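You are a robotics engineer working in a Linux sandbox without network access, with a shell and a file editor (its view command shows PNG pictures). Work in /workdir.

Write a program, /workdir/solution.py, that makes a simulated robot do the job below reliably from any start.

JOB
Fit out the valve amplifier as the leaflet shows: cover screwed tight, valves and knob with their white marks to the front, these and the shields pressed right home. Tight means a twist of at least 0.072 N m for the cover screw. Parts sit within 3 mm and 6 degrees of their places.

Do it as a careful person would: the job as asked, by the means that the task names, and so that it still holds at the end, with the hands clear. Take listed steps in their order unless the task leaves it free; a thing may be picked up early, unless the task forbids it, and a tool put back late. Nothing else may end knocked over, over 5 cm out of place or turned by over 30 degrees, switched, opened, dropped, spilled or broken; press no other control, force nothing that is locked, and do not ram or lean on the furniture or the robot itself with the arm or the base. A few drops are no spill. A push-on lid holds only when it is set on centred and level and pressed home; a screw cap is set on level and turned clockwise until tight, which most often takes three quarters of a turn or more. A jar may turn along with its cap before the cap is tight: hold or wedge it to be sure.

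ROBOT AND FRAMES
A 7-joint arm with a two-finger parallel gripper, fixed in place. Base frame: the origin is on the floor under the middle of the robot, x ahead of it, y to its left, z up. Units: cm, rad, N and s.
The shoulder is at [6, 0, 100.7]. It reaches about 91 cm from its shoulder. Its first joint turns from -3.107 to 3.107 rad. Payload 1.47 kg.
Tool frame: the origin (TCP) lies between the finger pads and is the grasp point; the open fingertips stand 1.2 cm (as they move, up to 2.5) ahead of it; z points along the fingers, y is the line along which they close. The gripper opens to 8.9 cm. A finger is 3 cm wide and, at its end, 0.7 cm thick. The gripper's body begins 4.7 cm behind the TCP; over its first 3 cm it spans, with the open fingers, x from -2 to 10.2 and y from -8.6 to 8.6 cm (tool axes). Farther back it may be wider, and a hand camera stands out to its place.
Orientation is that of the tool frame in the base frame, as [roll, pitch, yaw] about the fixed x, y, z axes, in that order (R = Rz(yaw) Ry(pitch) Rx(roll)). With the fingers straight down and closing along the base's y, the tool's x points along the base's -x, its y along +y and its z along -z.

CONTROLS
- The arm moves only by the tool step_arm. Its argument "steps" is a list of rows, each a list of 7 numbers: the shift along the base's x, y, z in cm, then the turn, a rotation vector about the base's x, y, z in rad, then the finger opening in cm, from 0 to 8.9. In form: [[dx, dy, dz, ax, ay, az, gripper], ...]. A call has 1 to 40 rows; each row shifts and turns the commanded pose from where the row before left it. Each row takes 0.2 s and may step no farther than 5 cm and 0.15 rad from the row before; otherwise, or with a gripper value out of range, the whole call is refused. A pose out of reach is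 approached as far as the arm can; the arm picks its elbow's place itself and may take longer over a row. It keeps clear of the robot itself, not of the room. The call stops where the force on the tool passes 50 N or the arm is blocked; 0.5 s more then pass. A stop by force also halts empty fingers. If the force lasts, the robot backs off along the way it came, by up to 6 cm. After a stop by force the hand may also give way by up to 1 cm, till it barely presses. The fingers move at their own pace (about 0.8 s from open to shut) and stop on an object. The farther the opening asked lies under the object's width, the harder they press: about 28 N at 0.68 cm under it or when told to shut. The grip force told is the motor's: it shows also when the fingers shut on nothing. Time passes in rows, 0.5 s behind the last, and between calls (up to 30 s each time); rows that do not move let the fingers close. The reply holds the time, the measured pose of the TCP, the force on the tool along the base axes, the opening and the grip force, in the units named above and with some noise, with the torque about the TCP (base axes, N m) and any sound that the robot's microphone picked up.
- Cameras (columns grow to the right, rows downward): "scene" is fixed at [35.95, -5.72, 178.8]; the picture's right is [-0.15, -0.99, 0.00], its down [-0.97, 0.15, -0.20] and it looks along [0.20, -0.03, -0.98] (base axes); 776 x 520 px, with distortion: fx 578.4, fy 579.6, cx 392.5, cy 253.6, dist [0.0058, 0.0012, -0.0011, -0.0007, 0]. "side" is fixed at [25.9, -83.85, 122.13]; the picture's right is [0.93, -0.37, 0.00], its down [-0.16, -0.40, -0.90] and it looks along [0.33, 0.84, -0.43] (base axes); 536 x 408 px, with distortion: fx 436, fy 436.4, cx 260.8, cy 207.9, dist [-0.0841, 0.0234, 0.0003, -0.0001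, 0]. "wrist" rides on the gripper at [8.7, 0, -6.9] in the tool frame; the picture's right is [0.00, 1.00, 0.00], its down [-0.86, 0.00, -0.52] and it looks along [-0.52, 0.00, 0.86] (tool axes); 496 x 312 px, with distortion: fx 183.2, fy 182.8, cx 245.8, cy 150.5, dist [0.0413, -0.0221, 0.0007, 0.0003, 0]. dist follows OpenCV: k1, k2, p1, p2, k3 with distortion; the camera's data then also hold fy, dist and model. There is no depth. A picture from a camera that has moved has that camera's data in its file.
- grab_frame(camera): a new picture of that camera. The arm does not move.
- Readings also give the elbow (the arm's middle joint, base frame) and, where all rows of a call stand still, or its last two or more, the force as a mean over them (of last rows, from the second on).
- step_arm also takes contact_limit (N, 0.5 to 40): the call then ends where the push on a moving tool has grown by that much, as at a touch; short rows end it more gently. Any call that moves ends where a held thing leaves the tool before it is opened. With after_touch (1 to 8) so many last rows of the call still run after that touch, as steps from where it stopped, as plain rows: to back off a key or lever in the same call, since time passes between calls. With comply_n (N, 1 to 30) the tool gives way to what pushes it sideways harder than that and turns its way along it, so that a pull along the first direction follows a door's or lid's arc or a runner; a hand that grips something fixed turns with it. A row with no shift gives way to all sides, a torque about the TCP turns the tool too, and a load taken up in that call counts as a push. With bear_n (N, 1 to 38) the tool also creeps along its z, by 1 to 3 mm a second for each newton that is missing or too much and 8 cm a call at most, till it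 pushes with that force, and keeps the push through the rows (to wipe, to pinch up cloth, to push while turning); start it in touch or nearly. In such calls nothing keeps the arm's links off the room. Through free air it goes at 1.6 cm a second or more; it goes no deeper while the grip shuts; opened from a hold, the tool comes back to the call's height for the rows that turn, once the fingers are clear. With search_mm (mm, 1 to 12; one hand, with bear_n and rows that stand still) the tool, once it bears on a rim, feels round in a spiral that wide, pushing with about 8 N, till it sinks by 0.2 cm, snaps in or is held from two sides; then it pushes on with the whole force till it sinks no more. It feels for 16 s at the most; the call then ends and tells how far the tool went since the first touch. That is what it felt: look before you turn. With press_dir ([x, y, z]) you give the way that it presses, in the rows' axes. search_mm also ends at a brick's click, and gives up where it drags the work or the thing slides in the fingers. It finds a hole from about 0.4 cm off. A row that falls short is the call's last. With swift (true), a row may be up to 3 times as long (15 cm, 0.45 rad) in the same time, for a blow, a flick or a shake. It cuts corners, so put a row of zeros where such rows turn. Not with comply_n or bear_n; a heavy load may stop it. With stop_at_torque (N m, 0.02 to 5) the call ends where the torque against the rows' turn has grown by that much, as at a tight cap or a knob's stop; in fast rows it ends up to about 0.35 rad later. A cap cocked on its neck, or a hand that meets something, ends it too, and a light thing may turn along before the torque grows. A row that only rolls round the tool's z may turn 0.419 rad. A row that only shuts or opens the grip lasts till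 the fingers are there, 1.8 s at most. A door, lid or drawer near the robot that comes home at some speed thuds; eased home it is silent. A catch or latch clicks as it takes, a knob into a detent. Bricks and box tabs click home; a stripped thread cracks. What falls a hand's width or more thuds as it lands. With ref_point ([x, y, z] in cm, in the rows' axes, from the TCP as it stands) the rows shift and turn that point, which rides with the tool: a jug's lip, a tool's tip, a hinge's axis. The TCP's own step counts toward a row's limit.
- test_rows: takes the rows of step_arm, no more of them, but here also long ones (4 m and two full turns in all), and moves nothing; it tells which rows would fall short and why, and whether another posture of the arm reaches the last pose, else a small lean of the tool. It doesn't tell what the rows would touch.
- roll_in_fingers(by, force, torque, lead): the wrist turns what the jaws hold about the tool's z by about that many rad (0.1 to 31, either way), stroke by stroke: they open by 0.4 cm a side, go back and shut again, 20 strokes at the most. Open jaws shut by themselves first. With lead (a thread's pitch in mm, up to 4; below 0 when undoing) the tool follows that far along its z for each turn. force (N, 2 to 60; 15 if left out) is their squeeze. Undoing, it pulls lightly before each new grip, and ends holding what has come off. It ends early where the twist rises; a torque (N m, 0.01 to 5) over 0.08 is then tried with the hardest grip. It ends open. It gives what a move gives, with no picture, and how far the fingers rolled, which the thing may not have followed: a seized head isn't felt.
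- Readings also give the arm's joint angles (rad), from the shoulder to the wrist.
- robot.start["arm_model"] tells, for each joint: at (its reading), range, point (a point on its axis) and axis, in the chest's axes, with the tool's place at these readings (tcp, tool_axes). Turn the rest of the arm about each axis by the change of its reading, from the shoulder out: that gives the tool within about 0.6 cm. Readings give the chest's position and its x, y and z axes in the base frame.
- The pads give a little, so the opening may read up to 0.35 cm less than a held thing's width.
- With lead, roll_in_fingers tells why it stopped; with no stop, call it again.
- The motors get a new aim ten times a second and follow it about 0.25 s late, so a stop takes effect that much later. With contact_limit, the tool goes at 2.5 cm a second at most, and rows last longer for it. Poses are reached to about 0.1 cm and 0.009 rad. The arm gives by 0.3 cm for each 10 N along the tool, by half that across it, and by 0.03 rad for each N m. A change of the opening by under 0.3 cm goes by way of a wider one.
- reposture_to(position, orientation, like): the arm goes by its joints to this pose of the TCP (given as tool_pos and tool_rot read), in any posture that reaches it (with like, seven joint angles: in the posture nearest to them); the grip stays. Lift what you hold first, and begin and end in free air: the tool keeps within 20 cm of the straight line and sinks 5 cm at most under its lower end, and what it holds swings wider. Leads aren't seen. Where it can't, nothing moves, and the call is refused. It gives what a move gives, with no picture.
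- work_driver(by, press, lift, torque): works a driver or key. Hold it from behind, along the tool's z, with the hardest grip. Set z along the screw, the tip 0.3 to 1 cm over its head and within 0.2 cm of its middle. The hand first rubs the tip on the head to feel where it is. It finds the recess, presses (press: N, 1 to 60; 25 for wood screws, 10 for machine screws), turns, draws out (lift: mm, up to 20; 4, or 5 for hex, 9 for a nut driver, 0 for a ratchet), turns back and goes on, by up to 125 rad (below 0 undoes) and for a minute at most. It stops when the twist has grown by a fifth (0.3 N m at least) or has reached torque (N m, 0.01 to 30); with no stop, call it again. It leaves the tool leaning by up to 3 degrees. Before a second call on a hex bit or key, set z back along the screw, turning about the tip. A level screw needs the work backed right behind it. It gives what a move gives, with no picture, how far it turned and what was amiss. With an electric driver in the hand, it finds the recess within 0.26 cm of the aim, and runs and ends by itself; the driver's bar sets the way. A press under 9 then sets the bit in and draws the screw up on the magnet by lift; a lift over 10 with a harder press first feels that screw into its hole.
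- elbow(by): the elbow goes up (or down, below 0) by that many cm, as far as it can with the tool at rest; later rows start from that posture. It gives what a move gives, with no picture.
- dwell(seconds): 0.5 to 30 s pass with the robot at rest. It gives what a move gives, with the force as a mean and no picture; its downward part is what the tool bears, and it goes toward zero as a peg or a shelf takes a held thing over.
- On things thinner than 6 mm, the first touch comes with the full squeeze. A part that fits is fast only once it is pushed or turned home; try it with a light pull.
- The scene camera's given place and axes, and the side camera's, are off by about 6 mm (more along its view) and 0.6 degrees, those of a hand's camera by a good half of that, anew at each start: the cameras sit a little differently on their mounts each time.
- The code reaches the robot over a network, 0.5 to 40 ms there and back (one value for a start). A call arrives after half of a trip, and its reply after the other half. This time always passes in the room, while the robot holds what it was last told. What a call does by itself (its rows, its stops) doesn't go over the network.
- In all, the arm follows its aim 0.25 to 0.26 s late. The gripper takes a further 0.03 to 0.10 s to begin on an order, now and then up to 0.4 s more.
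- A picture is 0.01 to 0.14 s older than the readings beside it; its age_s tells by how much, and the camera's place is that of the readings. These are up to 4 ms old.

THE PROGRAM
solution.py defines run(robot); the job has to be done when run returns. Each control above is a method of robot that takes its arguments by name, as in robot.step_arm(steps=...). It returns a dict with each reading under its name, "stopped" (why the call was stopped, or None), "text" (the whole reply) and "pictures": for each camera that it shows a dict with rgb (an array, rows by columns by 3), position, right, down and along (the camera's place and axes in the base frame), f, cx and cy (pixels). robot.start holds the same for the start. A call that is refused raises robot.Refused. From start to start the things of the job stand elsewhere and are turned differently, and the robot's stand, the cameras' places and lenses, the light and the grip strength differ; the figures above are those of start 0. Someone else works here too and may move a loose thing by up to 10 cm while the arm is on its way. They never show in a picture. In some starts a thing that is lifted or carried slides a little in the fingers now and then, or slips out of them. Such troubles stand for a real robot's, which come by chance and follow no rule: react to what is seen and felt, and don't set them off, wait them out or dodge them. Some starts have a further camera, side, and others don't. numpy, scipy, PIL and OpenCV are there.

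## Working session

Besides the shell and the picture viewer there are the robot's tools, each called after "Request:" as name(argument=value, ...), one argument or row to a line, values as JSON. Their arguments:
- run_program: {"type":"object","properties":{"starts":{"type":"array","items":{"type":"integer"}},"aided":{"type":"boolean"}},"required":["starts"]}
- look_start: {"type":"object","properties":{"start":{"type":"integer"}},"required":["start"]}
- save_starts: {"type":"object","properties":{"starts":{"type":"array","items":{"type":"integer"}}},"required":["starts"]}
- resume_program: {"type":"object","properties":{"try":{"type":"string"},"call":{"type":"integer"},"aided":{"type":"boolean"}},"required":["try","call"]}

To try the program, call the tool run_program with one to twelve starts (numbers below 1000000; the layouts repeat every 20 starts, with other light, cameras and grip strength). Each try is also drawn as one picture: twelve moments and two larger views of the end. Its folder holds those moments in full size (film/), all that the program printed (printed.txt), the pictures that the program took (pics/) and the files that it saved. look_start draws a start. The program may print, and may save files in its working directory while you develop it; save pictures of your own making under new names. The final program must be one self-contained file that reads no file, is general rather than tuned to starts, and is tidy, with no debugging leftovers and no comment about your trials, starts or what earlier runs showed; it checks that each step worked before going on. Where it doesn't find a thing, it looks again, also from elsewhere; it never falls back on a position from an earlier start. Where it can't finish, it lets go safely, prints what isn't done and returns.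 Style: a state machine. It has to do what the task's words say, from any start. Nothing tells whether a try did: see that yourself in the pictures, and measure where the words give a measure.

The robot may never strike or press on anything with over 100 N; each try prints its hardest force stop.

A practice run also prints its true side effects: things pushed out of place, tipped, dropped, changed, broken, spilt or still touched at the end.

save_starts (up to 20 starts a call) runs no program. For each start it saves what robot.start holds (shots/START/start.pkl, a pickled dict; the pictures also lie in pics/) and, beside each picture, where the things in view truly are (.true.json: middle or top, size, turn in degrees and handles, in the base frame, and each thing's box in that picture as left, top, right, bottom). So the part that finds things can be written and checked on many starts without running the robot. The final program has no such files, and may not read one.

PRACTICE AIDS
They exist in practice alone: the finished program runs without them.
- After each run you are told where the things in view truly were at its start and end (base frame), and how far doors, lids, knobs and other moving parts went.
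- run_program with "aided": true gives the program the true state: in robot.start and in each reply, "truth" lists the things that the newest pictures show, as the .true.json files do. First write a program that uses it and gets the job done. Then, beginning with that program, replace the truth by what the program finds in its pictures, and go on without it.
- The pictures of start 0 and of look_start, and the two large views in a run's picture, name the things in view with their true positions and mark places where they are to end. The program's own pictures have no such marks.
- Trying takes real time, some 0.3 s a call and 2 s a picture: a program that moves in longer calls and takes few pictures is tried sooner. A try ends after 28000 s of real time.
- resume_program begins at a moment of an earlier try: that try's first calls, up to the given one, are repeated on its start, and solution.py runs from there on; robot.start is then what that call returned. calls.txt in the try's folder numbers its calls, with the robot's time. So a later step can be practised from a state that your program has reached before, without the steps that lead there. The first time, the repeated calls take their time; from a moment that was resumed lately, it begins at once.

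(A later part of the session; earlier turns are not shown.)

```bash
cd /workdir && cat src/b_plan.py
```

```text
# --------------------------------------------------------------------------------------------------- planning

CAMERA_IN_TOOL = np.array([8.673, -0.008, -6.957])
MAX_ROLL = 2.8          # the last joint stays inside this
LOW_GAP = 2.0           # how far a carried part keeps off what it passes
CLUTTER = 2.0           # height of what may lie on the bench unseen
LEANS = np.radians([0, 7, -7, 13, -13, 19, -19, 25, -25, 32, -32])
TOOL_LEANS = np.radians(np.arange(0, 56, 5))
# How far off its middle and how much higher than usual each kind may be held where room is short.
SHIFTS = {kind: ((0.0,), (0.0,)) for kind in KINDS} | {
    'cover': ((0.0, 1.0, -1.0, 2.0, -2.0, 3.0, -3.0), (0.0, 0.7, 1.4)), 'knob': ((0.0, 0.9, -0.9), (0.0, 0.3, 0.6)),
    'tool': ((0.0, 1.2), (0.0,))}


def tip_length(opening):
    """How far the fingertips stand ahead of the TCP."""
    return float(np.interp(opening, [0.0, 3.0, 4.2, 5.6, 7.2, 8.9], [2.5, 2.5, 2.4, 2.2, 1.85, 1.25]))


def hand_spheres(opening):
    """Spheres (x, y, z, radius) in the tool frame that fill out the hand."""
    half, tip = opening / 2, tip_length(opening)
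    spheres = [(0, 0, -7.0, 2.5), (0, 0, -17, 4.5), (0, 0, -22, 4.8),
               (9.3, 0, -8, 2.1), (6, 0, -10.6, 1.3), (-4.2, 0, -9.4, 2.0), (-4.2, 0, -11.4, 2.0)]
    pivot, knuckle = np.array([half + 1.1, tip - 4.4]), np.array([4.2 + 0.72 * half, tip - 6.7 - 0.28 * half])
    for side in (-1, 1):
        spheres += [(x, side * (half + out), tip - back, r) for x in (-1.0, 1.0)
                    for out, back, r in ((0.35, 0.5, 0.5), (0.45, 1.5, 0.65), (0.6, 2.7, 0.8))]
        spheres += [(0, side * y, z, 1.55) for y, z in (pivot, (pivot + knuckle) / 2, knuckle, (knuckle + (4.5, -9.5)) / 2)]
        spheres += [(0, side * y, z, r) for y, z, r in ((2.9, -6.9, 2.5), (2.3, -9.8, 3.1), (1.6, -12.8, 3.7))]
    return np.array(spheres, float)


def prism_gaps(points, prisms):
    """Level distance from points to the outlines of upright prisms, one column for each prism."""
    dx, dy = points[..., 0, None] - prisms[:, 0], points[..., 1, None] - prisms[:, 1]
    c, s = np.cos(prisms[:, 2]), np.sin(prisms[:, 2])
    u, v = np.abs(c * dx + s * dy) - prisms[:, 3], np.abs(c * dy - s * dx) - prisms[:, 4]
    return np.hypot(np.maximum(u, 0), np.maximum(v, 0)) + np.minimum(np.maximum(u, v), 0) - prisms[:, 5]


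class Kinematics:
    """The arm with its elbow straight up, solved for many poses at once."""

    def __init__(self, start):
        model, chest = start['arm_model'], np.array(start['chest axes']).T
        points = np.array(model['point']) @ chest.T + start['chest position']
        tcp = chest @ model['tcp'] + start['chest position']
        self.shoulder, elbow, wrist = points[1], points[3], points[5]
        self.upper, self.fore = np.linalg.norm(elbow - self.shoulder), np.linalg.norm(wrist - elbow)
        self.fore_skew = math.acos(unit(wrist - elbow) @ unit(chest @ model['axis'][4]))
        self.upper_skew = math.acos(unit(elbow - self.shoulder) @ unit(chest @ model['axis'][2]))
        local = Rotation.from_euler('xyz', start['tool_rot']).inv().apply(wrist - tcp)
        self.hand, self.offset = -local[2], math.hypot(*local[:2])
        self.roll_zero = model['at'][6] + math.atan2(local[1], local[0])

    def azimuth(self, point):
        return math.atan2(point[1] - self.shoulder[1], point[0] - self.shoulder[0])

    def polar(self, pose, roll=0.0):
        """Azimuth, radius, height, yaw from the azimuth (wound as the last joint's roll tells), tilt."""
        azimuth, radius = self.azimuth(pose), math.dist(pose[:2], self.shoulder[:2])
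        return np.array([azimuth, radius, pose[2], wrap(pose[3] - azimuth + roll) - roll, pose[4]])

    def from_polar(self, polar):
        azimuth, radius, z, yaw, tilt = np.moveaxis(polar, -1, 0)
        return np.stack([self.shoulder[0] + radius * np.cos(azimuth), self.shoulder[1] + radius * np.sin(azimuth),
                         z, yaw + azimuth, tilt], -1)

    def solve(self, poses):
        """Joint angles, the wrist's place and the reach that is left, for each pose."""
        axes = tool_axes(poses[:, 3], poses[:, 4])
        along = axes[:, :, 2]
        hub = poses[:, :3] - self.hand * along
        forward = unit((hub - self.shoulder) * [1, 1, 0])
        for _ in range(10):
            out = unit(forward - along * np.sum(forward * along, 1, keepdims=True))
            wrist = hub - self.offset * out
            x, y, z = (wrist - self.shoulder).T
            span = np.sqrt(x * x + y * y + z * z)
            reached = np.minimum(span, self.upper + self.fore - 1e-3)
            rise, base = np.arcsin(z / span), np.arctan2(y, x)
            at_wrist = np.arccos(np.clip((self.fore ** 2 + reached ** 2 - self.upper ** 2) / (2 * self.fore * reached), -1, 1))
            slope = rise - at_wrist - self.fore_skew
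            forward = np.stack([np.cos(base) * np.cos(slope), np.sin(base) * np.cos(slope), np.sin(slope)], 1)
        at_shoulder = np.arcsin(np.clip(np.sin(at_wrist) * self.fore / self.upper, -1, 1))
        left = np.stack([-np.sin(base), np.cos(base), 0 * base], 1)
        hinge = unit(np.cross(forward, along))
        joints = np.stack([
            base, math.pi / 2 - rise - at_shoulder - self.upper_skew, 0 * base,
            at_shoulder + at_wrist + self.upper_skew + self.fore_skew,
            np.arctan2(np.sum(np.cross(left, hinge) * forward, 1), np.sum(left * hinge, 1)),
            np.arccos(np.clip(np.sum(forward * along, 1), -1, 1)),
            wrap(self.roll_zero - np.arctan2(-np.sum(out * axes[:, :, 1], 1), -np.sum(out * axes[:, :, 0], 1)))], 1)
        return joints, wrist, self.upper + self.fore - span

    @staticmethod
    def strain(joints, spare):
        """0 for an easy posture, 1 at the edge of what the arm follows well."""
        return np.maximum.reduce([(3.0 - spare) / 2.5, (0.65 - joints[:, 5]) / 0.3, (joints[:, 3] - 2.6) / 0.3,
                                  (np.abs(joints[:, 6]) - MAX_ROLL + 0.3) / 0.3, (np.abs(joints[:, 4]) - 1.2) / 0.5,
                                  0 * spare])


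class Planner:
    """Chooses holds and paths that the arm can follow and that keep the hand off the known things."""

    def __init__(self, kinematics, world):
        self.kin, self.world = kinematics, world

    def judge(self, poses, spheres, prisms):
        """Strain, clearance from known things and clearance from unknown ground, for each pose."""
        joints, wrist, spare = self.kin.solve(poses)
        centres = poses[:, None, :3] + np.einsum('nij,kj->nki', tool_axes(poses[:, 3], poses[:, 4]), spheres[:, :3])
        centres, radii = np.concatenate([centres, wrist[:, None]], 1), np.r_[spheres[:, 3], 7.0]
        aside, above = prism_gaps(centres, prisms), centres[..., 2, None] - prisms[:, 6]
        gaps = np.hypot(np.maximum(aside, 0), np.maximum(above, 0)) + np.minimum(np.maximum(aside, above), 0)
        large = radii > 1.5
        unknown = self.world.unknown_gaps(centres[:, large], self.kin.shoulder) - radii[large]
        return self.kin.strain(joints, spare), (gaps.min(2) - radii).min(1), unknown.min(1), joints[:, 6]

    def cost(self, poses, spheres, prisms, least=0.15):
        """Cost of each of several short runs of poses; infinite where the hand cannot go."""
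        strain, gap, unknown, _ = (a.reshape(poses.shape[:2]) for a in self.judge(poses.reshape(-1, 5), spheres, prisms))
        strain, gap, unknown = strain.max(1), gap.min(1), unknown.min(1)
        cost = 2 * strain ** 2 + 3 * np.maximum(1.3 - gap, 0) ** 2 + 0.4 * np.maximum(0.5 - unknown, 0)
        return np.where((strain > 1) | (gap < least), np.inf, cost)

    def opening_for(self, kind):
        return KINDS[kind].width + {'cover': 1.8, 'tool': 2.4}.get(kind, 1.4)

    def hover(self, grasp, thing):
        """The pose from which the hand looks at a thing and goes in to it."""
        top = max(thing.foot[2] + KINDS[thing.kind].height + 5.0, self.world.bench + 11.5)
        return shifted(grasp, -tool_axes(*grasp[3:])[:, 2] * (top - grasp[2]) / math.cos(grasp[4]))

    def choose_hold(self, thing, place):
        """The cheapest hold that serves both where the thing stands and at its place, after its cost."""
        spins = np.radians(np.arange(-180, 180, {'cover': 180, 'tool': 90}.get(thing.kind, 10)))
        leans, places = (TOOL_LEANS, HEADS) if thing.kind == 'tool' else (LEANS, [place])
        spheres, prisms = hand_spheres(self.opening_for(thing.kind)), self.world.prisms(without=thing)
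        best = (math.inf, None)
        for extra, aside, higher in sorted((0.15 * a * a + 0.7 * h, a, h) for a, h in itertools.product(*SHIFTS[thing.kind])):
            if extra >= best[0]:
                break
            holds, picks = [], []
            for lean, spin in itertools.product(leans, spins):
                hold = Hold.planned(thing.kind, lean, spin, aside, higher)
                grasp = hold.pose(thing.foot, thing.yaw)
                if hold.bite() > 0.4:
                    hover = self.hover(grasp, thing)
                    holds.append(hold)
                    picks.append([grasp, (2 * grasp + hover) / 3, hover, shifted(grasp, UP * self.world.pull_out(thing))])
            if not holds:
                continue
            cost = self.cost(np.array(picks), spheres, prisms) + extra
            cost += [self.own_cost(hold) + 0.05 * abs(self.kin.polar(pick[0])[3]) for hold, pick in zip(holds, picks)]
            for index in np.argsort(cost)[:120]:
                if cost[index] < best[0]:
                    setting = max(self.choose_yaw(holds[index], each)[1] for each in places)
                    best = min(best, (cost[index] + setting, holds[index]), key=lambda option: option[0])
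        return best

    @staticmethod
    def own_cost(hold):
        """An upright hand is best, but its camera should see a valve's stripe, and the screwdriver's top and side."""
        leaning = 0.006 * (math.degrees(hold.lean) - 22.0 * (hold.kind == 'tool')) ** 2
        return leaning + (hold.spin ** 2 + 6 * max(abs(hold.spin) - 0.5, 0) ** 2) * (hold.kind in VALVES)

    def choose_yaw(self, hold, place):
        """The part's yaw at its place, where that is free, and the cost of setting it there."""
        if place.turn is None:
            yaws = hold.spin + np.radians(np.arange(-180, 180, 15))
        else:
            yaws = self.world.chassis.yaw + place.turn + np.array([0.0, math.pi] if place.kind == 'cover' else [0.0])
        stages = ((place.home - 0.3, -0.35 * (place.kind == 'tool')), (place.meet, 0.0), (place.clear + 2.0, 0.0))
        poses = np.array([[hold.pose(self.world.site(place) + UP * height, yaw + turn) for height, turn in stages] for yaw in yaws])
        cost = self.cost(poses, hand_spheres(self.opening_for(hold.kind)), self.world.prisms(around=place))
        cost += 0.05 * np.abs([self.kin.polar(run[0])[3] for run in poses])
        return float(yaws[np.argmin(cost)]), float(cost.min())

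    def choose_press(self, hold, place, yaw):
        """The shut fingertips on a part's top, told as a hold of that part; as upright as the arm's reach allows."""
        for lean in np.linspace(0.0, hold.lean, 4):
            corner = np.array([-1.2 * np.clip(lean / 0.1, -1, 1), 0.0, 2.5])
            press = Hold(hold.kind, corner + tool_axes(0.0, lean).T @ DOWN * KINDS[hold.kind].height, lean, hold.spin)
            poses = np.array([[press.pose(self.world.site(place) + UP * height, yaw) for height in (place.home, place.meet + 1)]])
            if np.isfinite(self.cost(poses, hand_spheres(0.0), self.world.prisms(around=place))[0]):
                break
        return press

    def view(self, target, start, height, side=None, slant=0.4, yaws=np.arange(-2.5, 2.6, 0.5), tilts=(0.0, 0.3, -0.3, 0.6)):
        """A pose near start with the camera about that high over the target, and by that slant to that side of it."""
        azimuth, poses, extras = self.kin.azimuth(target), [], []
        for yaw, tilt, off, higher in itertools.product(yaws, tilts, (0.4, 0.2, 0.6), (0.0, 4.0, -4.0)):
            axes = tool_axes(azimuth + yaw, tilt)
            sight = axes @ [-off, 0.0, 1.0]
            camera = target + sight / sight[2] * (height + higher)
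            pose = np.r_[camera - axes @ CAMERA_IN_TOOL, azimuth + yaw, tilt]
            extra = 0.02 * math.dist(pose[:3], start[:3]) + 0.25 * abs(yaw - self.kin.polar(start)[3])
            extra += 0.5 * abs(tilt) + 1.5 * abs(off - 0.4) + 0.1 * abs(higher) + 5 * max(0.8 + sight[2] / np.linalg.norm(sight), 0)
            if side is not None:
                extra += 0.5 * np.linalg.norm((camera - target)[:2] - slant * height * rot_z(side)[:2, 0])
            poses.append([pose])
            extras.append(extra)
        cost = self.cost(np.array(poses), hand_spheres(8.9), self.world.prisms(), least=2.0) + extras
        if not np.isfinite(cost.min()):
            raise Trouble('there is no pose to look from')
        return poses[np.argmin(cost)][0]

    def between(self, corners, pace=3.2):
        """Poses along the legs that join polar corners, one for each row of a move."""
        poses = []
        for a, b in zip(corners, corners[1:]):
            d = b - a
            length = math.sqrt((d[0] * max(a[1], b[1])) ** 2 + d[1] ** 2 + d[2] ** 2)
            count = math.ceil(max(length / pace, math.hypot(d[3] + d[0], d[4]) / 0.125) - 1e-6)
            poses += [a + d * k / count for k in range(1, count + 1)]
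        return self.kin.from_polar(np.array(poses or [corners[-1]]))

    def route(self, start, roll, goal, spheres, held):
        """A path that keeps clear, or None. A part is carried low where that can be done."""
        ends, prisms = np.array([start, goal]), self.world.prisms()
        end_strain, end_gap, _, _ = self.judge(ends, spheres, prisms)
        a, b = self.kin.polar(start, roll), self.kin.polar(goal)

        def wanted_gap(path, margin, axes=3):
            away = np.linalg.norm(path[:, None, :axes] - ends[:, :axes], axis=2)
            return np.minimum((end_gap + 0.25 * away).min(1), margin)

        def best_of(paths, margin, per_height):
            best = (math.inf, None)
            for path in sorted(paths, key=len):
                if 0.03 * len(path) >= best[0]:
                    break
                strain, gap, unknown, rolls = self.judge(path, spheres, prisms)
                wanted = wanted_gap(path, margin)
                allowed = np.interp(np.arange(len(path)), (4, 16), (max(end_strain[0], 1.0) + 0.1, 1.1))
                jumps = np.abs(np.diff(rolls))[3:]
                if (strain > allowed).any() or (jumps > 0.6).any() or (gap < np.minimum(wanted - 0.3, 0.5)).any():
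                    continue
                cost = 0.03 * len(path) + 1.5 * max((wanted - gap).max(), 0) + 0.3 * max(-unknown.min(), 0)
                best = min(best, (cost + per_height * (path[:, 2] - ends[:, 2].min()).sum(), path), key=lambda option: option[0])
            return best[1]

        path = None
        if held not in (None, 'tool'):
            tracks = [np.r_[[start], self.between(corners, 1.5)] for corners in self.tracks(a, b)]
            path = best_of([self.skim(track, ends, spheres, prisms, wanted_gap(track, LOW_GAP, 2)) for track in tracks], LOW_GAP, 0.01)
        return best_of(map(self.between, self.arches(a, b, held == 'tool')), 3.0, 0.0) if path is None else path

    @staticmethod
    def arches(a, b, steady):
        """Polar corners of ways that go up, across and down; steady ones keep the tilt."""
        yield [a, b]
        for rise, radius, early in itertools.product((0, 3, 6, 10, 14, 19), (99, 68, 62, 54, 45), (0.0, 0.5, 1.0)):
            if (radius < 99 and radius >= max(a[1], b[1])) or (early and radius == 99):
                continue
            height, sides = max(a[2], b[2]) + rise, []
            for end in (a, b):
                straight = np.r_[end[:2], end[2] + early * (height - end[2]), end[3:]]
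                upright = end[1] > radius and not steady
                sides.append([end, straight, np.r_[end[0], min(end[1], radius), height, end[3], end[4] * (not upright)]])
            yield sides[0] + sides[1][::-1]

    def tracks(self, a, b):
        """Polar corners of level ways: the direct one, and those over the free ends of the chassis' deck."""
        b = np.r_[b[:2], a[2], b[3:]]
        yield [a, b]
        for u, v in itertools.product((-7.0, -1.0), (-14.0, 14.0)):
            spot = self.world.chassis.point(u, v)
            before, after = (math.dist(spot[:2], self.kin.from_polar(end)[:2]) for end in (a, b))
            middle = a + (b - a) * before / (before + after)
            yield [a, np.r_[self.kin.polar(np.r_[spot, 0.0, 0.0])[:2], middle[2:]], b]

    def skim(self, track, ends, spheres, prisms, aside):
        """Raise a level track, in ramps, over all that it passes closer than aside, and join it to its ends."""
        centres = track[:, None, :3] + np.einsum('nij,kj->nki', tool_axes(track[:, 3], track[:, 4]), spheres[:, :3])
        passed = prism_gaps(centres, prisms) - spheres[:, 3, None] < np.maximum(aside - 0.05, 0.0)[:, None, None]
        ground = np.where(passed, prisms[:, 6], 0.0).max(2).clip(self.world.bench + CLUTTER)
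        needed = track[:, 2] + (ground + LOW_GAP + spheres[:, 3] - centres[..., 2]).max(1)
        needed[[0, -1]] = np.maximum(needed[[0, -1]], ends[:, 2])
        rows = np.arange(len(track))
        path = np.c_[track[:, :2], (needed - 2.0 * np.abs(rows[:, None] - rows)).max(1), track[:, 3:]]
        up, down = (np.linspace(low, high, 1 + math.ceil((high[2] - low[2]) / 2.0))
                    for low, high in ((ends[0], path[0]), (np.r_[ends[1, :3], path[-1, 3:]], path[-1])))
        return np.r_[up[1:], path[1:], down[::-1][1:]]


class World:
    """What is known of the bench."""

    def __init__(self):
        self.chassis = None
        self.loose = []         # holders, and the parts that stand by themselves
        self.emptied = set()    # the holders' holes that parts were taken from
        self.fitted = []        # places that have their part
        self.visited = []       # outlines of parts that were taken away: free ground

    @property
    def bench(self):
        return BENCH_Z if self.chassis is None else self.chassis.foot[2]

    def site(self, place):
        return self.chassis.point(place.u, place.v, DECK)

    def at_home(self, place, chassis=None):
        chassis = chassis or self.chassis
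        return Thing(place.kind, chassis.point(place.u, place.v, DECK + place.home), chassis.yaw + (place.turn or 0.0))

    def contents(self, holder):
        return [Thing(kind, holder.point(*at), wrap(holder.yaw + math.pi), hole=(holder.kind, number))
                for number, (kind, *at) in enumerate(HOLES.get(holder.kind, ())) if (holder.kind, number) not in self.emptied]

    def unfitted(self):
        return self.loose + [thing for holder in self.loose for thing in self.contents(holder)]

    def of_kind(self, kind):
        return [thing for thing in self.unfitted() if thing.kind == kind]

    def wanted(self, kind):
        """How many things of a kind should stand about."""
        return 1 if kind in HOLES else sum(place.kind == kind and place not in self.fitted for place in PLACES)

    def lacks(self, kind):
        """Whether too few things of a kind are known, not counting those that were looked for in vain."""
        return sum(thing.score > 0 for thing in self.of_kind(kind)) < self.wanted(kind)

    def doubt(self, kind):
        for thing in self.of_kind(kind):
            thing.score = 0.0

    def is_free(self, thing, others):
        """Whether a thing could stand there, beside the chassis and these others."""
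        prisms = np.array([other.prism() for other in [self.chassis, *others]])
        return prism_gaps(thing.foot, prisms).min() > 0.3 * KINDS[thing.kind].width

    def merge(self, kind, found, picture):
        """Take new finds as the last word. Former ones stay while too few are known, first those that are out of view."""
        former = [thing for thing in self.of_kind(kind) if all(math.dist(thing.foot, new.foot) > 3.0 for new in found)]
        former.sort(key=lambda thing: (thing.score == 0, bool(picture.shows(thing.foot))))
        self.loose = [thing for thing in self.loose if thing.kind != kind] + (found + former)[:self.wanted(kind)]

    def take(self, part):
        self.loose = [thing for thing in self.loose if not thing.is_like(part)]
        self.emptied.add(part.hole)
        if part.kind != 'tool':
            self.visited.append(part.prism())

    def restore(self, part):
        self.emptied.discard(part.hole)
        if part.hole is None:
            self.loose.append(part)

    @staticmethod
    def pull_out(thing):
        """How far a part must rise straight up to be free of what it stands in."""
        return SUNK.get(thing.kind, 0.0) + 1.0

    def hole_offset(self, cover, place):
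        """How far the cover's hole is off the post at a screw's place."""
        return (cover.point(place.v, 0.0) - self.site(place))[:2]

    def prisms(self, without=None, around=None):
        """Outlines (x, y, yaw, half sizes, radius, top) of the obstacles, less those that the hand works at."""
        rows = [thing.prism() for thing in self.unfitted() if not thing.is_like(without)
                and not (without and (without.kind, thing.kind) == ('screw', 'block'))]
        own = [(*self.chassis.point(u, v)[:2], self.chassis.yaw, a, b, r, self.bench + DECK + h) for u, v, a, b, r, h in FIXTURES]
        own += [self.at_home(place).prism() for place in self.fitted] + [self.chassis.prism()]
        if around is not None:
            own = [row for row in own if prism_gaps(self.site(around), np.array([row]))[0] > 0]
        return np.array(rows + own + [(0.0, 0.0, 0.0, 0.0, 0.0, 500.0, self.bench - 1.5)])

    def unknown_gaps(self, points, shoulder):
        """Behind the work, ground that is not known is taken to rise like a leaning leaflet."""
        known = [thing.prism() for thing in self.loose if 'stand' not in thing.kind]
        away = prism_gaps(points, np.array(known + self.visited + [self.chassis.prism()])).min(-1) - 4.0
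        behind = np.linalg.norm(points[..., :2] - shoulder[:2], axis=-1) - math.dist(self.chassis.foot[:2], shoulder[:2]) - 14.0
        over = points[..., 2] - self.bench
        return np.maximum((over - 2.2 * np.minimum(away, behind)) / 2.42, over - 32.0)
```

```bash
cd /workdir && cat src/c_see.py
```

```text
# ----------------------------------------------------------------------------------------------------- vision

GREY, BLACK, WHITE, STEEL = (105, 104, 102), (22, 22, 22), (215, 215, 215), (175, 175, 175)
CREAM, WOOD, GREEN, COPPER = (190, 178, 138), (175, 128, 78), (72, 102, 88), (175, 95, 45)
TO_FEATURES = np.array([[1 / 3, 1 / 3, 1 / 3], [0.8, 0.0, -0.8], [-0.8, 1.6, -0.8]], np.float32)
TOOL_COLOURS = {'stand': (28, 62, 150), 'other stand': (200, 150, 20)}
# Radii of a valve's base at its side, foot and neck, and radius and height of the rim of its silvered cap.
VALVE_LOOKS = {'rectifier': (1.66, 1.58, 1.48, 1.25, 10.5), 'driver': (1.51, 1.47, 1.42, 1.02, 8.72),
               'power': (1.64, 1.55, 1.45, 1.36, 12.18)}
SLOTS = np.arange(-3, 4) * 0.7
TOOL_SKIRT = 11.5       # height of the lower edge of the screwdriver's body over its tip


def features(rgb):
    """Log brightness, warmth and greenness: exposure and colour cast only shift them."""
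    return cv2.transform(np.log(np.asarray(rgb, np.float32) + 12.0), TO_FEATURES)


class Picture:
    """A camera's picture with its place, which a mount correction (shift and turn in its own axes) amends."""

    def __init__(self, data, place, mount=np.zeros(6)):
        self.rgb = np.asarray(data['rgb'])
        self.focal = np.array([data['f'], data.get('fy', data['f'])])
        self.centre = np.array([data['cx'], data['cy']])
        self.dist = np.array(data.get('dist', np.zeros(5)), float)
        self.given = (np.array(place, float), np.array([data['right'], data['down'], data['along']], float).T)
        self.remount(mount)
        self.features = features(self.rgb)
        sharp, mean = (cv2.GaussianBlur(self.rgb.astype(np.float32), (0, 0), blur) for blur in (0.6, 3.0))
        self.slopes = [cv2.transform(cv2.Sobel(sharp, -1, *order, scale=1 / 8) / (mean + 12.0), TO_FEATURES)
                       for order in ((1, 0), (0, 1))]
        self.free = np.ones(self.rgb.shape[:2], np.uint8)

    def remount(self, mount):
        place, axes = self.given
        self.place = place + axes @ mount[:3]
        self.axes = axes @ Rotation.from_rotvec(mount[3:]).as_matrix()

    def project(self, points, precision=np.float32):
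        """Pixels of points; those that the lens cannot show fall outside the picture."""
        local = (np.asarray(points, float) - self.place) @ self.axes
        depth = np.maximum(local[..., 2], 1e-3)
        x, y = local[..., 0] / depth, local[..., 1] / depth
        r2, (k1, k2, p1, p2) = x * x + y * y, self.dist[:4]
        gain = 1 + r2 * (k1 + k2 * r2)
        pixels = np.stack([x * gain + 2 * p1 * x * y + p2 * (r2 + 2 * x * x),
                           y * gain + p1 * (r2 + 2 * y * y) + 2 * p2 * x * y], -1) * self.focal + self.centre
        return np.where((r2 < 2.9)[..., None], pixels, -50.0).astype(precision)

    def on_level(self, pixel, z):
        """The point at height z that a pixel shows."""
        matrix = np.array([[self.focal[0], 0, self.centre[0]], [0, self.focal[1], self.centre[1]], [0, 0, 1.0]])
        ray = self.axes @ np.r_[cv2.undistortPoints(np.array([[pixel]], float), matrix, self.dist).ravel(), 1.0]
        return self.place + ray * (z - self.place[2]) / ray[2]

    def mask_out(self, centres, radii):
        """Mark what these spheres of the robot hide."""
        for centre, radius in zip(centres, radii):
            sight = unit(centre - self.place)
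            side = unit(np.cross(sight, self.axes[:, 1]))
            rim = self.project([centre + radius * (math.cos(a) * side + math.sin(a) * np.cross(sight, side))
                                for a in np.arange(0, 2 * math.pi, 0.4)])
            rim = rim[rim[:, 0] != -50.0]
            if len(rim) > 2:
                cv2.fillConvexPoly(self.free, np.round(rim).astype(np.int32), 0)

    def sample(self, image, points):
        """Values of an image at points, which are arranged in rows and columns."""
        return cv2.remap(image, self.project(points), None, cv2.INTER_LINEAR)

    def shows(self, points):
        pixels = self.project(np.reshape(points, (1, -1, 3)))
        return cv2.remap(self.free, pixels, None, cv2.INTER_NEAREST).reshape(np.shape(points)[:-1]) > 0

    def plan(self, centre, half, step):
        """The level plane through centre seen from above: columns along x, rows along y; and where it is in view."""
        ticks = np.arange(-round(half / step), round(half / step) + 1) * step
        points = centre + np.stack([*np.meshgrid(ticks, ticks), np.zeros((len(ticks),) * 2)], -1)
        pixels = self.project(points)
        blur = 0.45 * step * self.focal[0] / np.linalg.norm(centre - self.place)
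        image = cv2.GaussianBlur(self.features, (0, 0), blur) if blur > 0.5 else self.features
        view, seen = cv2.remap(image, pixels, None, cv2.INTER_LINEAR), cv2.remap(self.free, pixels, None, cv2.INTER_NEAREST) > 0
        view[~seen] = np.median(view[seen], axis=0) if seen.any() else 0.0
        return view, seen


class Sketch:
    """A small drawing of a thing from above, in its own axes, to be matched with a plan view."""
    FINE = 4

    def __init__(self, half_u, half_v, step, ground):
        self.step, self.count = step, np.array([round(half_u / step), round(half_v / step)])
        columns, rows = (2 * self.count + 1) * self.FINE
        self.canvas = np.full((rows, columns, 3), ground, np.uint8)

    def fill(self, points, colour):
        pixels = (np.asarray(points) / self.step + self.count + 0.5) * self.FINE - 0.5
        cv2.fillConvexPoly(self.canvas, cv2.convexHull(np.round(pixels * 16).astype(np.int32)), colour, cv2.LINE_8, 4)

    def box(self, u, v, half_u, half_v, colour, to=(0.0, 0.0)):
        corners = np.array([(u + a * half_u, v + b * half_v) for a in (-1, 1) for b in (-1, 1)])
        self.fill(np.r_[corners, corners + to], colour)

    def disc(self, u, v, radius, colour, to=(0.0, 0.0)):
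        """A disc, drawn out toward another centre where an upright cylinder is seen at a slant."""
        ring = circle(radius, 24)[:, :2] + (u, v)
        self.fill(np.r_[ring, ring + to], colour)

    def template(self):
        small = cv2.resize(self.canvas, tuple(2 * self.count + 1), interpolation=cv2.INTER_AREA)
        return features(cv2.GaussianBlur(small, (0, 0), 0.6))


def circle(radius, count, z=0.0):
    angles = np.arange(count) * 2 * math.pi / count
    return np.stack([radius * np.cos(angles), radius * np.sin(angles), np.full(count, z)], 1)


def sketch(kind, step, slant, tool=None):
    """The template of a kind and the height that it lies at; slant is how things shift per cm of height over it."""
    slant = np.asarray(slant)
    if kind == 'chassis':
        art = Sketch(11.0, 16.0, step, GREY)
        art.box(0, 0, 10, 15, GREEN)
        for place in PLACES:
            if place.kind in VALVES:
                art.disc(place.u, place.v, 1.6, (150, 148, 140) if place.kind == 'driver' else (200, 195, 175))
        for v in (-11.8, 11.8):
            art.box(*(np.array([6.6, v]) + 3 * slant), 3.0, 3.0, BLACK)
        art.box(*(np.array([6.6, 0.0]) + 3 * slant), 2.2, 1.3, COPPER)
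        art.box(*(np.array([6.6, 0.0]) + 4 * slant), 1.1, 2.5, (70, 70, 72))
    elif kind == 'rack':
        art = Sketch(11.7, 7.2, step, GREY)
        art.box(0, 0, 10.5, 6, WOOD)
        for valve, u, v, _ in HOLES[kind]:
            art.disc(u, v, 0.85 * KINDS[valve].radius, (100, 92, 80), slant * (KINDS[valve].height - 3.0))
    elif kind == 'block':
        art = Sketch(4.8, 2.9, step, GREY)
        art.box(0, 0, 3.6, 1.8, WOOD)
    elif kind in TOOL_COLOURS:
        art = Sketch(8.7, 8.7, step, GREY)
        art.box(0, 0, 5.25, 3.5, (120, 85, 50), -6.5 * slant)
        art.box(0, 0, 5.25, 3.5, WOOD)
        art.disc(0, 0, 0.5, (90, 65, 40))
        if tool is not None:
            art.box(*(4.5 * slant), 2.2, 2.2, tool, 13.5 * slant)
    elif kind == 'cover':
        art = Sketch(5.6, 3.4, step, GREY)
        art.box(0, 0, 5, 2.8, CREAM)
        for u in SLOTS:
            art.box(u, 0, 0.15, 1.7, (45, 42, 35))
        for u in (-3.9, 3.9):
            art.disc(u, 0, 0.3, (60, 55, 45))
    elif kind == 'shield':
        art = Sketch(2.7, 2.7, step, GREY)
        art.disc(0, 0, 2.05, STEEL)
        art.disc(0, 0, 0.9, (70, 70, 70))
    else:
        art = Sketch(2.8, 2.8, step, GREY)
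        art.disc(0, 0, 1.35, (32, 32, 32), -1.8 * slant)
    return art.template()


SEARCH = {   # plan step, yaw step in degrees, yaw range in degrees
    'chassis': (0.5, 5, 360), 'rack': (0.4, 5, 360), 'block': (0.25, 6, 180), 'stand': (0.3, 6, 180),
    'other stand': (0.3, 6, 180), 'cover': (0.2, 6, 180), 'shield': (0.2, 1, 1), 'knob': (0.2, 1, 1)}


def search(picture, kind, centre, half, count=3, colour=None):
    """The best matches of a kind within half of centre, which gives the height that it stands at."""
    step, turn, span = SEARCH[kind]
    shape = KINDS[kind]
    level = np.asarray(centre, float) + UP * shape.height
    view, seen = picture.plan(level, half + step * math.hypot(*sketch(kind, step, np.zeros(2)).shape[:2]) / 2, step)
    size, middle = view.shape[0], (view.shape[0] - 1) / 2
    slant = (level - picture.place)[:2] / (picture.place[2] - level[2]) * (half < 20)
    found, apart = [], min(0.9 * shape.width, 6.0)
    for yaw in np.radians(np.arange(0, span, turn)):
        axes = rot_z(yaw)[:2, :2]
        to_view = np.c_[axes, middle - axes @ [middle, middle]]
        turned = cv2.warpAffine(view, to_view, (size, size), flags=cv2.INTER_LINEAR | cv2.WARP_INVERSE_MAP,
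                                borderMode=cv2.BORDER_REPLICATE)
        template = sketch(kind, step, slant @ axes, colour)
        scores = match(turned, template)
        for _ in range(count):
            _, score, _, (column, row) = cv2.minMaxLoc(scores)
            pixel = to_view @ np.r_[peak(scores, row, column) + (np.array(template.shape[1::-1]) - 1) / 2, 1.0]
            offset = (pixel - middle) * step
            if np.abs(offset).max() <= half and seen[round(pixel[1]), round(pixel[0])]:
                found.append(Thing(kind, np.asarray(centre, float) + np.r_[offset, 0.0], wrap(yaw), score))
            cv2.circle(scores, (column, row), round(apart / step), -1.0, -1)
    best = []
    for thing in sorted(found, key=lambda t: -t.score):
        if all(math.dist(thing.foot, other.foot) > apart or (span > 180 and abs(wrap(thing.yaw - other.yaw)) > 2.0)
               for other in best):
            best.append(thing)
    return best[:count]


def search_stand(picture, kind, centre, half):
    """Matches of a stand with its electric screwdriver, which shows as a large blue or yellow patch."""
    step, stands = 0.4, []
    view, seen = picture.plan(centre + UP * 16.0, half, step)
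    warmth = view[..., 1] - np.median(view[..., 1])
    mask = warmth < -0.55 if kind == 'stand' else (warmth > 0.85) & (view[..., 2] > 0.35)
    mask = cv2.morphologyEx((mask & seen).astype(np.uint8), cv2.MORPH_OPEN, np.ones((4, 4), np.uint8))
    _, _, stats, middles = cv2.connectedComponentsWithStats(mask)
    for area, middle in zip(stats[1:, cv2.CC_STAT_AREA] * step ** 2, middles[1:]):
        if 11.0 < area < 130.0:
            near = centre + np.r_[(middle - (len(view) - 1) / 2) * step, 0.0]
            stands += search(picture, kind, near, 6.0, 1, TOOL_COLOURS[kind])
    return [stand for stand in stands if stand.score > 0.45]


def match(view, template):
    """Normalised correlation, damped where the view has far less contrast than the template."""
    rows, columns = template.shape[:2]
    centred = template - template.mean((0, 1))
    product = cv2.matchTemplate(view - view.mean((0, 1)), centred, cv2.TM_CCORR)
    mean, square = (cv2.blur(image, (columns, rows), anchor=(0, 0))[:product.shape[0], :product.shape[1]]
                    for image in (view, view * view))
    own = float((centred ** 2).sum(2).mean())
    spread = np.maximum((square - mean * mean).sum(2), 0) + 0.04 * own
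    return product / (rows * columns * np.sqrt(spread * own))


def peak(scores, row, column):
    """Column and row of a maximum, to a fraction of a pixel."""
    def vertex(line, at):
        if not 0 < at < len(line) - 1:
            return at
        a, b, c = line[at - 1:at + 2]
        return at + float(np.clip((a - c) / min(2 * (a - 2 * b + c), -1e-9), -0.5, 0.5))
    return np.array([vertex(scores[row], column), vertex(scores[:, column], row)])
```

```bash
cd /workdir && cat src/d_fit.py
```

```text
class Outline:
    """The edges of a kind that show from an eye point, as short strokes of three points in the kind's own frame."""

    def __init__(self, kind, eye):
        self.eye, self.facing, self.strokes = eye, math.atan2(eye[1], eye[0]), []
        shape = KINDS.get(kind)
        if kind in HOLES:
            self.box(*shape.half, 0.0, shape.height, 1.2)
        elif kind == 'tool':
            self.screwdriver(shape.height)
        elif kind == 'cover':
            self.box(*shape.half, 0.0, shape.height, 1.0)
            for u, side in itertools.product(SLOTS, (-0.15, 0.15)):
                self.line((u + side, -1.5, shape.height), (u + side, 1.5, shape.height), 1.5)
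            for u in (-3.9, 3.9):
                self.arc(0.3, shape.height, centre=(u, 0.0))
        elif kind in VALVES:
            side, foot, neck, cap, cap_height = VALVE_LOOKS[kind]
            self.tube(side, PIN + 0.3, PIN + 2.4, foot=False)
            self.arc(foot, PIN, 1.25)
            self.arc(neck, PIN + 2.55, 0.9)
            self.arc(cap, cap_height)
        elif kind == 'shield':
            self.tube(2.07, 0.0, shape.height, 1.5)
            self.arc(2.07, shape.height)
            self.arc(0.9, shape.height)
        elif kind == 'knob':
            self.tube(shape.radius, 0.0, shape.height)
            self.arc(shape.radius, shape.height, 1.3, back=True)
        elif kind == 'screw':
            self.arc(shape.radius, shape.height - 0.15)
            self.tube(0.2, 0.8, 1.2, 0.4, foot=False)
        elif kind == 'post':
            self.arc(0.55, 0.0)
            self.arc(0.25, 0.0)
        elif kind == 'chassis':
            for name, u, v, w in LANDMARKS:
                self.strokes += [stroke + (u, v, DECK + w) for stroke in Outline(name, eye - (u, v, DECK + w)).strokes]
        else:
            self.socket(kind)

    def screwdriver(self, top):
        """The white cross on its top, the rims of its body and the body's two outer edges."""
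        for turn in (rot_z(quarter * math.pi / 2) for quarter in range(4)):
            for side in (-0.12, 0.12):
                self.line(turn @ (0.18, side, top), turn @ (0.5, side, top), 0.16)
            self.line(turn @ (0.53, -0.08, top), turn @ (0.53, 0.08, top), 0.16)
            facing = self.eye @ turn[:, 0] > 2.1
            self.line(*(turn @ (2.08, end, TOOL_SKIRT if facing else top - 0.3) for end in (-1.5, 1.5)), 0.5)
            if facing != (self.eye @ turn[:, 1] > 2.1):
                self.line(turn @ (2.0, 2.0, TOOL_SKIRT + 0.5), turn @ (2.0, 2.0, top - 1.0), 2.0)

    def socket(self, kind):
        """The pin holes of a socket, or the dots round the knob's shaft, with the white dot in front."""
        if kind == 'dial':
            dots = [(1.85, angle, 0.13) for angle in range(-120, 151, 30)] + [(1.85, 180, 0.25)]
        elif kind == 'small socket':
            dots = [(0.963, angle, 0.22) for angle in (180, 90, -90, 30, -30)] + [(2.4, 180, 0.25)]
        else:
            dots = [(0.8, 44, 0.25), (0.8, -44, 0.25), (0.826, 134, 0.25), (0.826, -134, 0.25), (2.4, 180, 0.25)]
            self.arc(1.6, 0.0)
        for distance, angle, radius in dots:
            self.arc(radius, 0.0, centre=(rot_z(math.radians(angle)) @ [distance, 0, 0])[:2])

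    def add(self, points):
        self.strokes += list(points.reshape(-1, 3, 3))

    def line(self, a, b, step):
        count = 3 * max(1, round(math.dist(a, b) / step))
        self.add(np.asarray(a, float) + np.outer((np.arange(count) + 0.5) / count, np.subtract(b, a)))

    def arc(self, radius, z, span=math.pi, centre=(0.0, 0.0), back=False):
        count = 3 * max(6 if span > 3 else 4, round(2 * span * radius / 0.6))
        angles = self.facing + math.pi * back + span * (2 * (np.arange(count) + 0.5) / count - 1)
        self.add(np.stack([centre[0] + radius * np.cos(angles), centre[1] + radius * np.sin(angles), np.full(count, z)], 1))

    def tube(self, radius, low, high, step=0.6, foot=True):
        edge = math.acos(min(radius / math.hypot(*self.eye[:2]), 1.0))
        for angle in (self.facing - edge, self.facing + edge):
            self.line(rot_z(angle) @ [radius, 0, low], rot_z(angle) @ [radius, 0, high], step)
        if foot:
            self.arc(radius, low, edge)

    def box(self, half_u, half_v, low, high, step):
        corners = np.array([(-half_u, -half_v), (half_u, -half_v), (half_u, half_v), (-half_u, half_v)])
        for a, b in zip(corners, np.roll(corners, -1, 0)):
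            self.line((*a, high), (*b, high), step)
            if (self.eye[:2] - (a + b) / 2) @ unit(a + b) > 1.0:
                self.line((*a, low), (*b, low), step)


# Landmarks on the bare chassis: look, u, v, height over the deck.
LANDMARKS = (('socket', -0.2, 0.0, 0.04), ('socket', -0.4, 11.8, 0.04), ('socket', -0.4, -11.8, 0.04),
             ('small socket', -6.0, 6.8, 0.04), ('small socket', -6.0, -6.8, 0.04), ('dial', -6.6, 0.0, 0.01),
             ('post', 6.6, 3.9, POST), ('post', 6.6, -3.9, POST))


def level_freedoms(shift, turn=0.0):
    """How far a standing thing may be from where it is expected: rows of a shift and a turn."""
    return np.array([[shift, 0, 0, 0, 0, 0], [0, shift, 0, 0, 0, 0], [0, 0, 0, 0, 0, turn]])[:3 if turn else 2]


def fit_outline(picture, kind, foot, axes, freedoms, hidden=None):
    """Move a thing within its freedoms until its edges lie on the picture's: foot, axes and a score from 0 to 1."""
    amounts, score = np.zeros(len(freedoms)), 0.0

    def placed(amount):
        twist = amount @ freedoms
        return foot + twist[:3], Rotation.from_rotvec(twist[3:]).as_matrix() @ axes

    for pixel_step in (1.2, 0.5, 0.2, 0.08):
        at, turned = placed(amounts)
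        own = np.array(Outline(kind, (picture.place - at) @ turned).strokes)
        clear = picture.shows(at + own @ turned.T).all(1)
        if hidden is not None:
            clear &= ~hidden(at + own[:, 1] @ turned.T)
        if clear.sum() < max(6, 0.3 * len(own)):
            return foot, axes, 0.0
        own = own[clear]
        pixels = picture.project(at + own @ turned.T)
        along = unit(pixels[:, 2] - pixels[:, 0])
        moves = np.array([picture.project(a + own @ t.T) - pixels for a, t in map(placed, amounts + 0.1 * np.eye(len(amounts)))]) * 10
        steps = pixel_step / np.maximum(np.abs(moves).max((1, 2, 3)), 1.0)
        counts = np.minimum(np.ceil(1 / steps), 14) if pixel_step > 1 else np.full(len(steps), 3)
        steps = 1 / counts if pixel_step > 1 else steps
        grid = np.array(list(itertools.product(*(np.arange(-n, n + 1) * step for n, step in zip(counts, steps)))))
        trials = (pixels + np.tensordot(grid, moves, 1)).reshape(len(grid), -1, 2).astype(np.float32)
        slope_x, slope_y = (cv2.remap(image, trials, None, cv2.INTER_LINEAR).reshape(len(grid), -1, 3, 3).mean(2)
                            for image in picture.slopes)
        contrast = np.linalg.norm(slope_x * along[:, 1:] - slope_y * along[:, :1], axis=2)
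        scores = (contrast / (contrast + 0.05)).mean(1)
        best = np.argmax(scores - 0.02 * ((amounts + grid) ** 2).sum(1))
        amounts, score = amounts + grid[best], float(scores[best])
    return *placed(amounts), score


def fit_thing(picture, thing, shift, turn=0.0, hidden=None):
    """A standing thing as the picture has it."""
    foot, axes, score = fit_outline(picture, thing.kind, thing.foot, rot_z(thing.yaw), level_freedoms(shift, turn), hidden)
    return replace(thing, foot=foot, yaw=math.atan2(axes[1, 0], axes[0, 0]), score=score)


def find_mark(picture, kind, foot, axes):
    """Direction of the white mark in the part's own frame, and how clearly it stands out."""
    step = math.radians(1.5)
    eye = (picture.place - foot) @ axes
    angles = math.atan2(eye[1], eye[0]) + np.arange(-120, 120) * step
    if kind == 'knob':
        rings, width, span = [(r, KINDS[kind].height) for r in np.linspace(0.65, 1.2, 6)], 16, 120
    else:
        rings, width, span = [(VALVE_LOOKS[kind][0] + 0.01, z) for z in np.linspace(PIN + 0.6, PIN + 2.1, 8)], 10, 38
    own = np.array([np.stack([r * np.cos(angles), r * np.sin(angles), np.full(len(angles), z)], 1) for r, z in rings])
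    points = foot + own @ axes.T
    # On a driver valve's cream base, light and shade outdo the mark; there it is told by being less warm.
    whiteness = np.log(picture.rgb.astype(np.float32) + 12.0) @ np.float32([-(kind == 'driver'), 0.0, 1.0])
    rows = picture.sample(cv2.GaussianBlur(whiteness, (0, 0), 0.5), points)
    flanks = np.roll(rows, width, 1), np.roll(rows, -width, 1)
    ridge = np.median(np.where(picture.shows(points), rows - np.maximum(*flanks), 0.0), axis=0)
    best = 120 - span + int(np.argmax(ridge[120 - span:120 + span + 1]))
    around = np.arange(best - width, best + width + 1)
    profile = rows.mean(0).take(around, mode='wrap')
    profile -= np.linspace(profile[0], profile[-1], len(profile))
    weights = np.maximum(profile - 0.4 * profile.max(), 0) + 1e-9
    return wrap(angles[0] + step * (weights @ around) / weights.sum()), float(ridge[best]) * (abs(best - 120) < span - 1 or span == 120)


def find_line(picture, foot, axes, reach):
    """The white line on a knob, near the knob's own x: its direction, the knob's foot as it tells, and the match."""
    step, margin = 0.02, round(reach / 0.02)
    along, across = np.meshgrid(np.arange(-10 - margin, 59 + margin) * step, np.arange(-22 - margin, 23 + margin) * step)
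    bar = ((along > 0.25) & (np.abs(across) < 0.13)).astype(np.float32)
    template = cv2.GaussianBlur(bar, (0, 0), 0.07 / step)[margin:-margin, margin:-margin]
    own, grey = np.stack([along, across, np.full(bar.shape, KINDS['knob'].height)], -1), picture.rgb.astype(np.float32).mean(2)
    matches = []
    for angle in np.radians(np.arange(-20, 20.1, 0.5)):
        turned = axes @ rot_z(angle)
        scores = cv2.matchTemplate(picture.sample(grey, foot + own @ turned.T), template, cv2.TM_CCOEFF_NORMED)
        _, score, _, at = cv2.minMaxLoc(scores)
        matches.append((angle, foot + turned[:, :2] @ (np.array(at) - margin) * step, score))
    return max(matches, key=lambda found: found[2])


def fit_screwdriver(picture, foot, axes):
    """The held screwdriver, whose x is toward the camera: foot, axes and the match.

    The white cross on its top gives the place of that end, and the lower edge of its blue body gives the tilt.
    Where that edge is out of sight, it is taken to have turned about the pads."""
    height, step = KINDS['tool'].height, 0.03
    top, red = foot + axes[:, 2] * height, np.log(picture.rgb[..., 0].astype(np.float32) + 12.0)
    plane = np.stack(np.meshgrid(*[np.arange(-70, 71) * step] * 2), -1)
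    cross = ((np.abs(plane).max(2) < 0.53) & (np.abs(plane).min(2) < 0.12)).astype(np.float32)
    template, matches = cv2.GaussianBlur(cross, (0, 0), 1.3)[45:-45, 45:-45], []
    for centre in top + np.outer(np.arange(-1.2, 1.21, 0.1), unit(top - picture.place)):
        scores = cv2.matchTemplate(picture.sample(red, centre + plane @ axes[:, :2].T), template, cv2.TM_CCOEFF_NORMED)
        _, score, _, (column, row) = cv2.minMaxLoc(scores)
        matches.append((score, *(centre + axes[:, 0] * (peak(scores, row, column)[0] - 45) * step)))
    scores, centres = np.array(matches)[:, 0], np.array(matches)[:, 1:]
    top, expected = np.average(centres, 0, np.maximum(scores - scores.max() + 0.02, 0)), top
    if (picture.place - top) @ axes[:, 0] < 2.7:
        axes = Rotation.from_rotvec(axes[:, 1] * ((top - expected) @ axes[:, 0]) / 4.1).as_matrix() @ axes
        return top - axes[:, 2] * height, axes, float(scores.max())
    rgb = cv2.GaussianBlur(picture.rgb.astype(np.float32), (0, 0), 0.7)
    blue = (rgb[..., 2] - rgb[..., 0]) / (rgb[..., 2] + rgb[..., 0] + 20)
    tilted = Rotation.from_rotvec(np.outer(np.arange(0.2, -0.2, -0.002), axes[:, 1])).as_matrix() @ axes
    skirt = np.array([(2.08, y, TOOL_SKIRT - height) for y in (-1.2, -0.9, -0.6, 0.6, 0.9, 1.2)])
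    profile = picture.sample(np.clip(blue - np.median(blue), 0.0, 0.3), top + np.einsum('nij,kj->nki', tilted, skirt)).mean(1)
    drop = profile[:-16] - profile[16:]
    axes = tilted[8 + round(np.average(np.arange(len(drop)), weights=np.maximum(drop - 0.7 * drop.max(), 0) + 1e-9))]
    return top - axes[:, 2] * height, axes, float(scores.max()) * (drop.max() > 0.05)


def calibrate(pictures, chassis, mount):
    """Correct the hand camera's mount and the chassis' pose together, from the landmarks in several views."""
    own = np.array([(u, v, DECK + w) for _, u, v, w in LANDMARKS])

    def landmarks(x):
        return x[6:9] + own @ rot_z(x[9]).T

    def misses(x):
        for picture in pictures:
            picture.remount(x[:6])
        predicted = [picture.project(landmarks(x), float) for picture in pictures]
        pixels = np.ravel([predicted[view][index] - pixel for view, index, pixel in seen])
        return np.r_[pixels / (1 + (pixels / 0.5) ** 2) ** 0.25, 1.2 * x[:3], 100.0 * x[3:6], 1.5 * (x[8] - BENCH_Z)]

    x = np.r_[mount, chassis.foot, chassis.yaw]
    for shift in (0.3, 0.15):
        seen = []
        for view, picture in enumerate(pictures):
            picture.remount(x[:6])
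            whole = fit_thing(picture, Thing('chassis', x[6:9], x[9]), 3 * shift, 0.1 * shift)
            for index, (name, *_) in enumerate(LANDMARKS):
                found = fit_thing(picture, Thing(name, whole.point(*own[index]), whole.yaw), shift)
                if found.score > 0.45:
                    seen.append((view, index, picture.project(found.foot, float)))
        if len(seen) < 4 * len(pictures):
            raise Trouble('too few landmarks of the chassis are in view')
        result = least_squares(misses, x)
        x = result.x
    return x[:6], Thing('chassis', x[6:9], wrap(x[9]), 1.0), float(np.median(np.abs(result.fun)))


def find_chassis(picture, centre, half):
    """The match whose sockets and posts fit best, or None."""
    fits = [fit_thing(picture, guess, 0.8, 0.07) for guess in search(picture, 'chassis', centre, half, 5)]
    best = max(fits, key=lambda thing: thing.score, default=None)
    return best if best is not None and best.score > 0.48 else None


def distinct(things):
    """The best-scoring things, less those that overlap a better one."""
    kept = []
    for thing in sorted(things, key=lambda t: -t.score):
        if all(math.dist(thing.foot, other.foot) > 0.8 * KINDS[thing.kind].width for other in kept):
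            kept.append(thing)
    return kept
```

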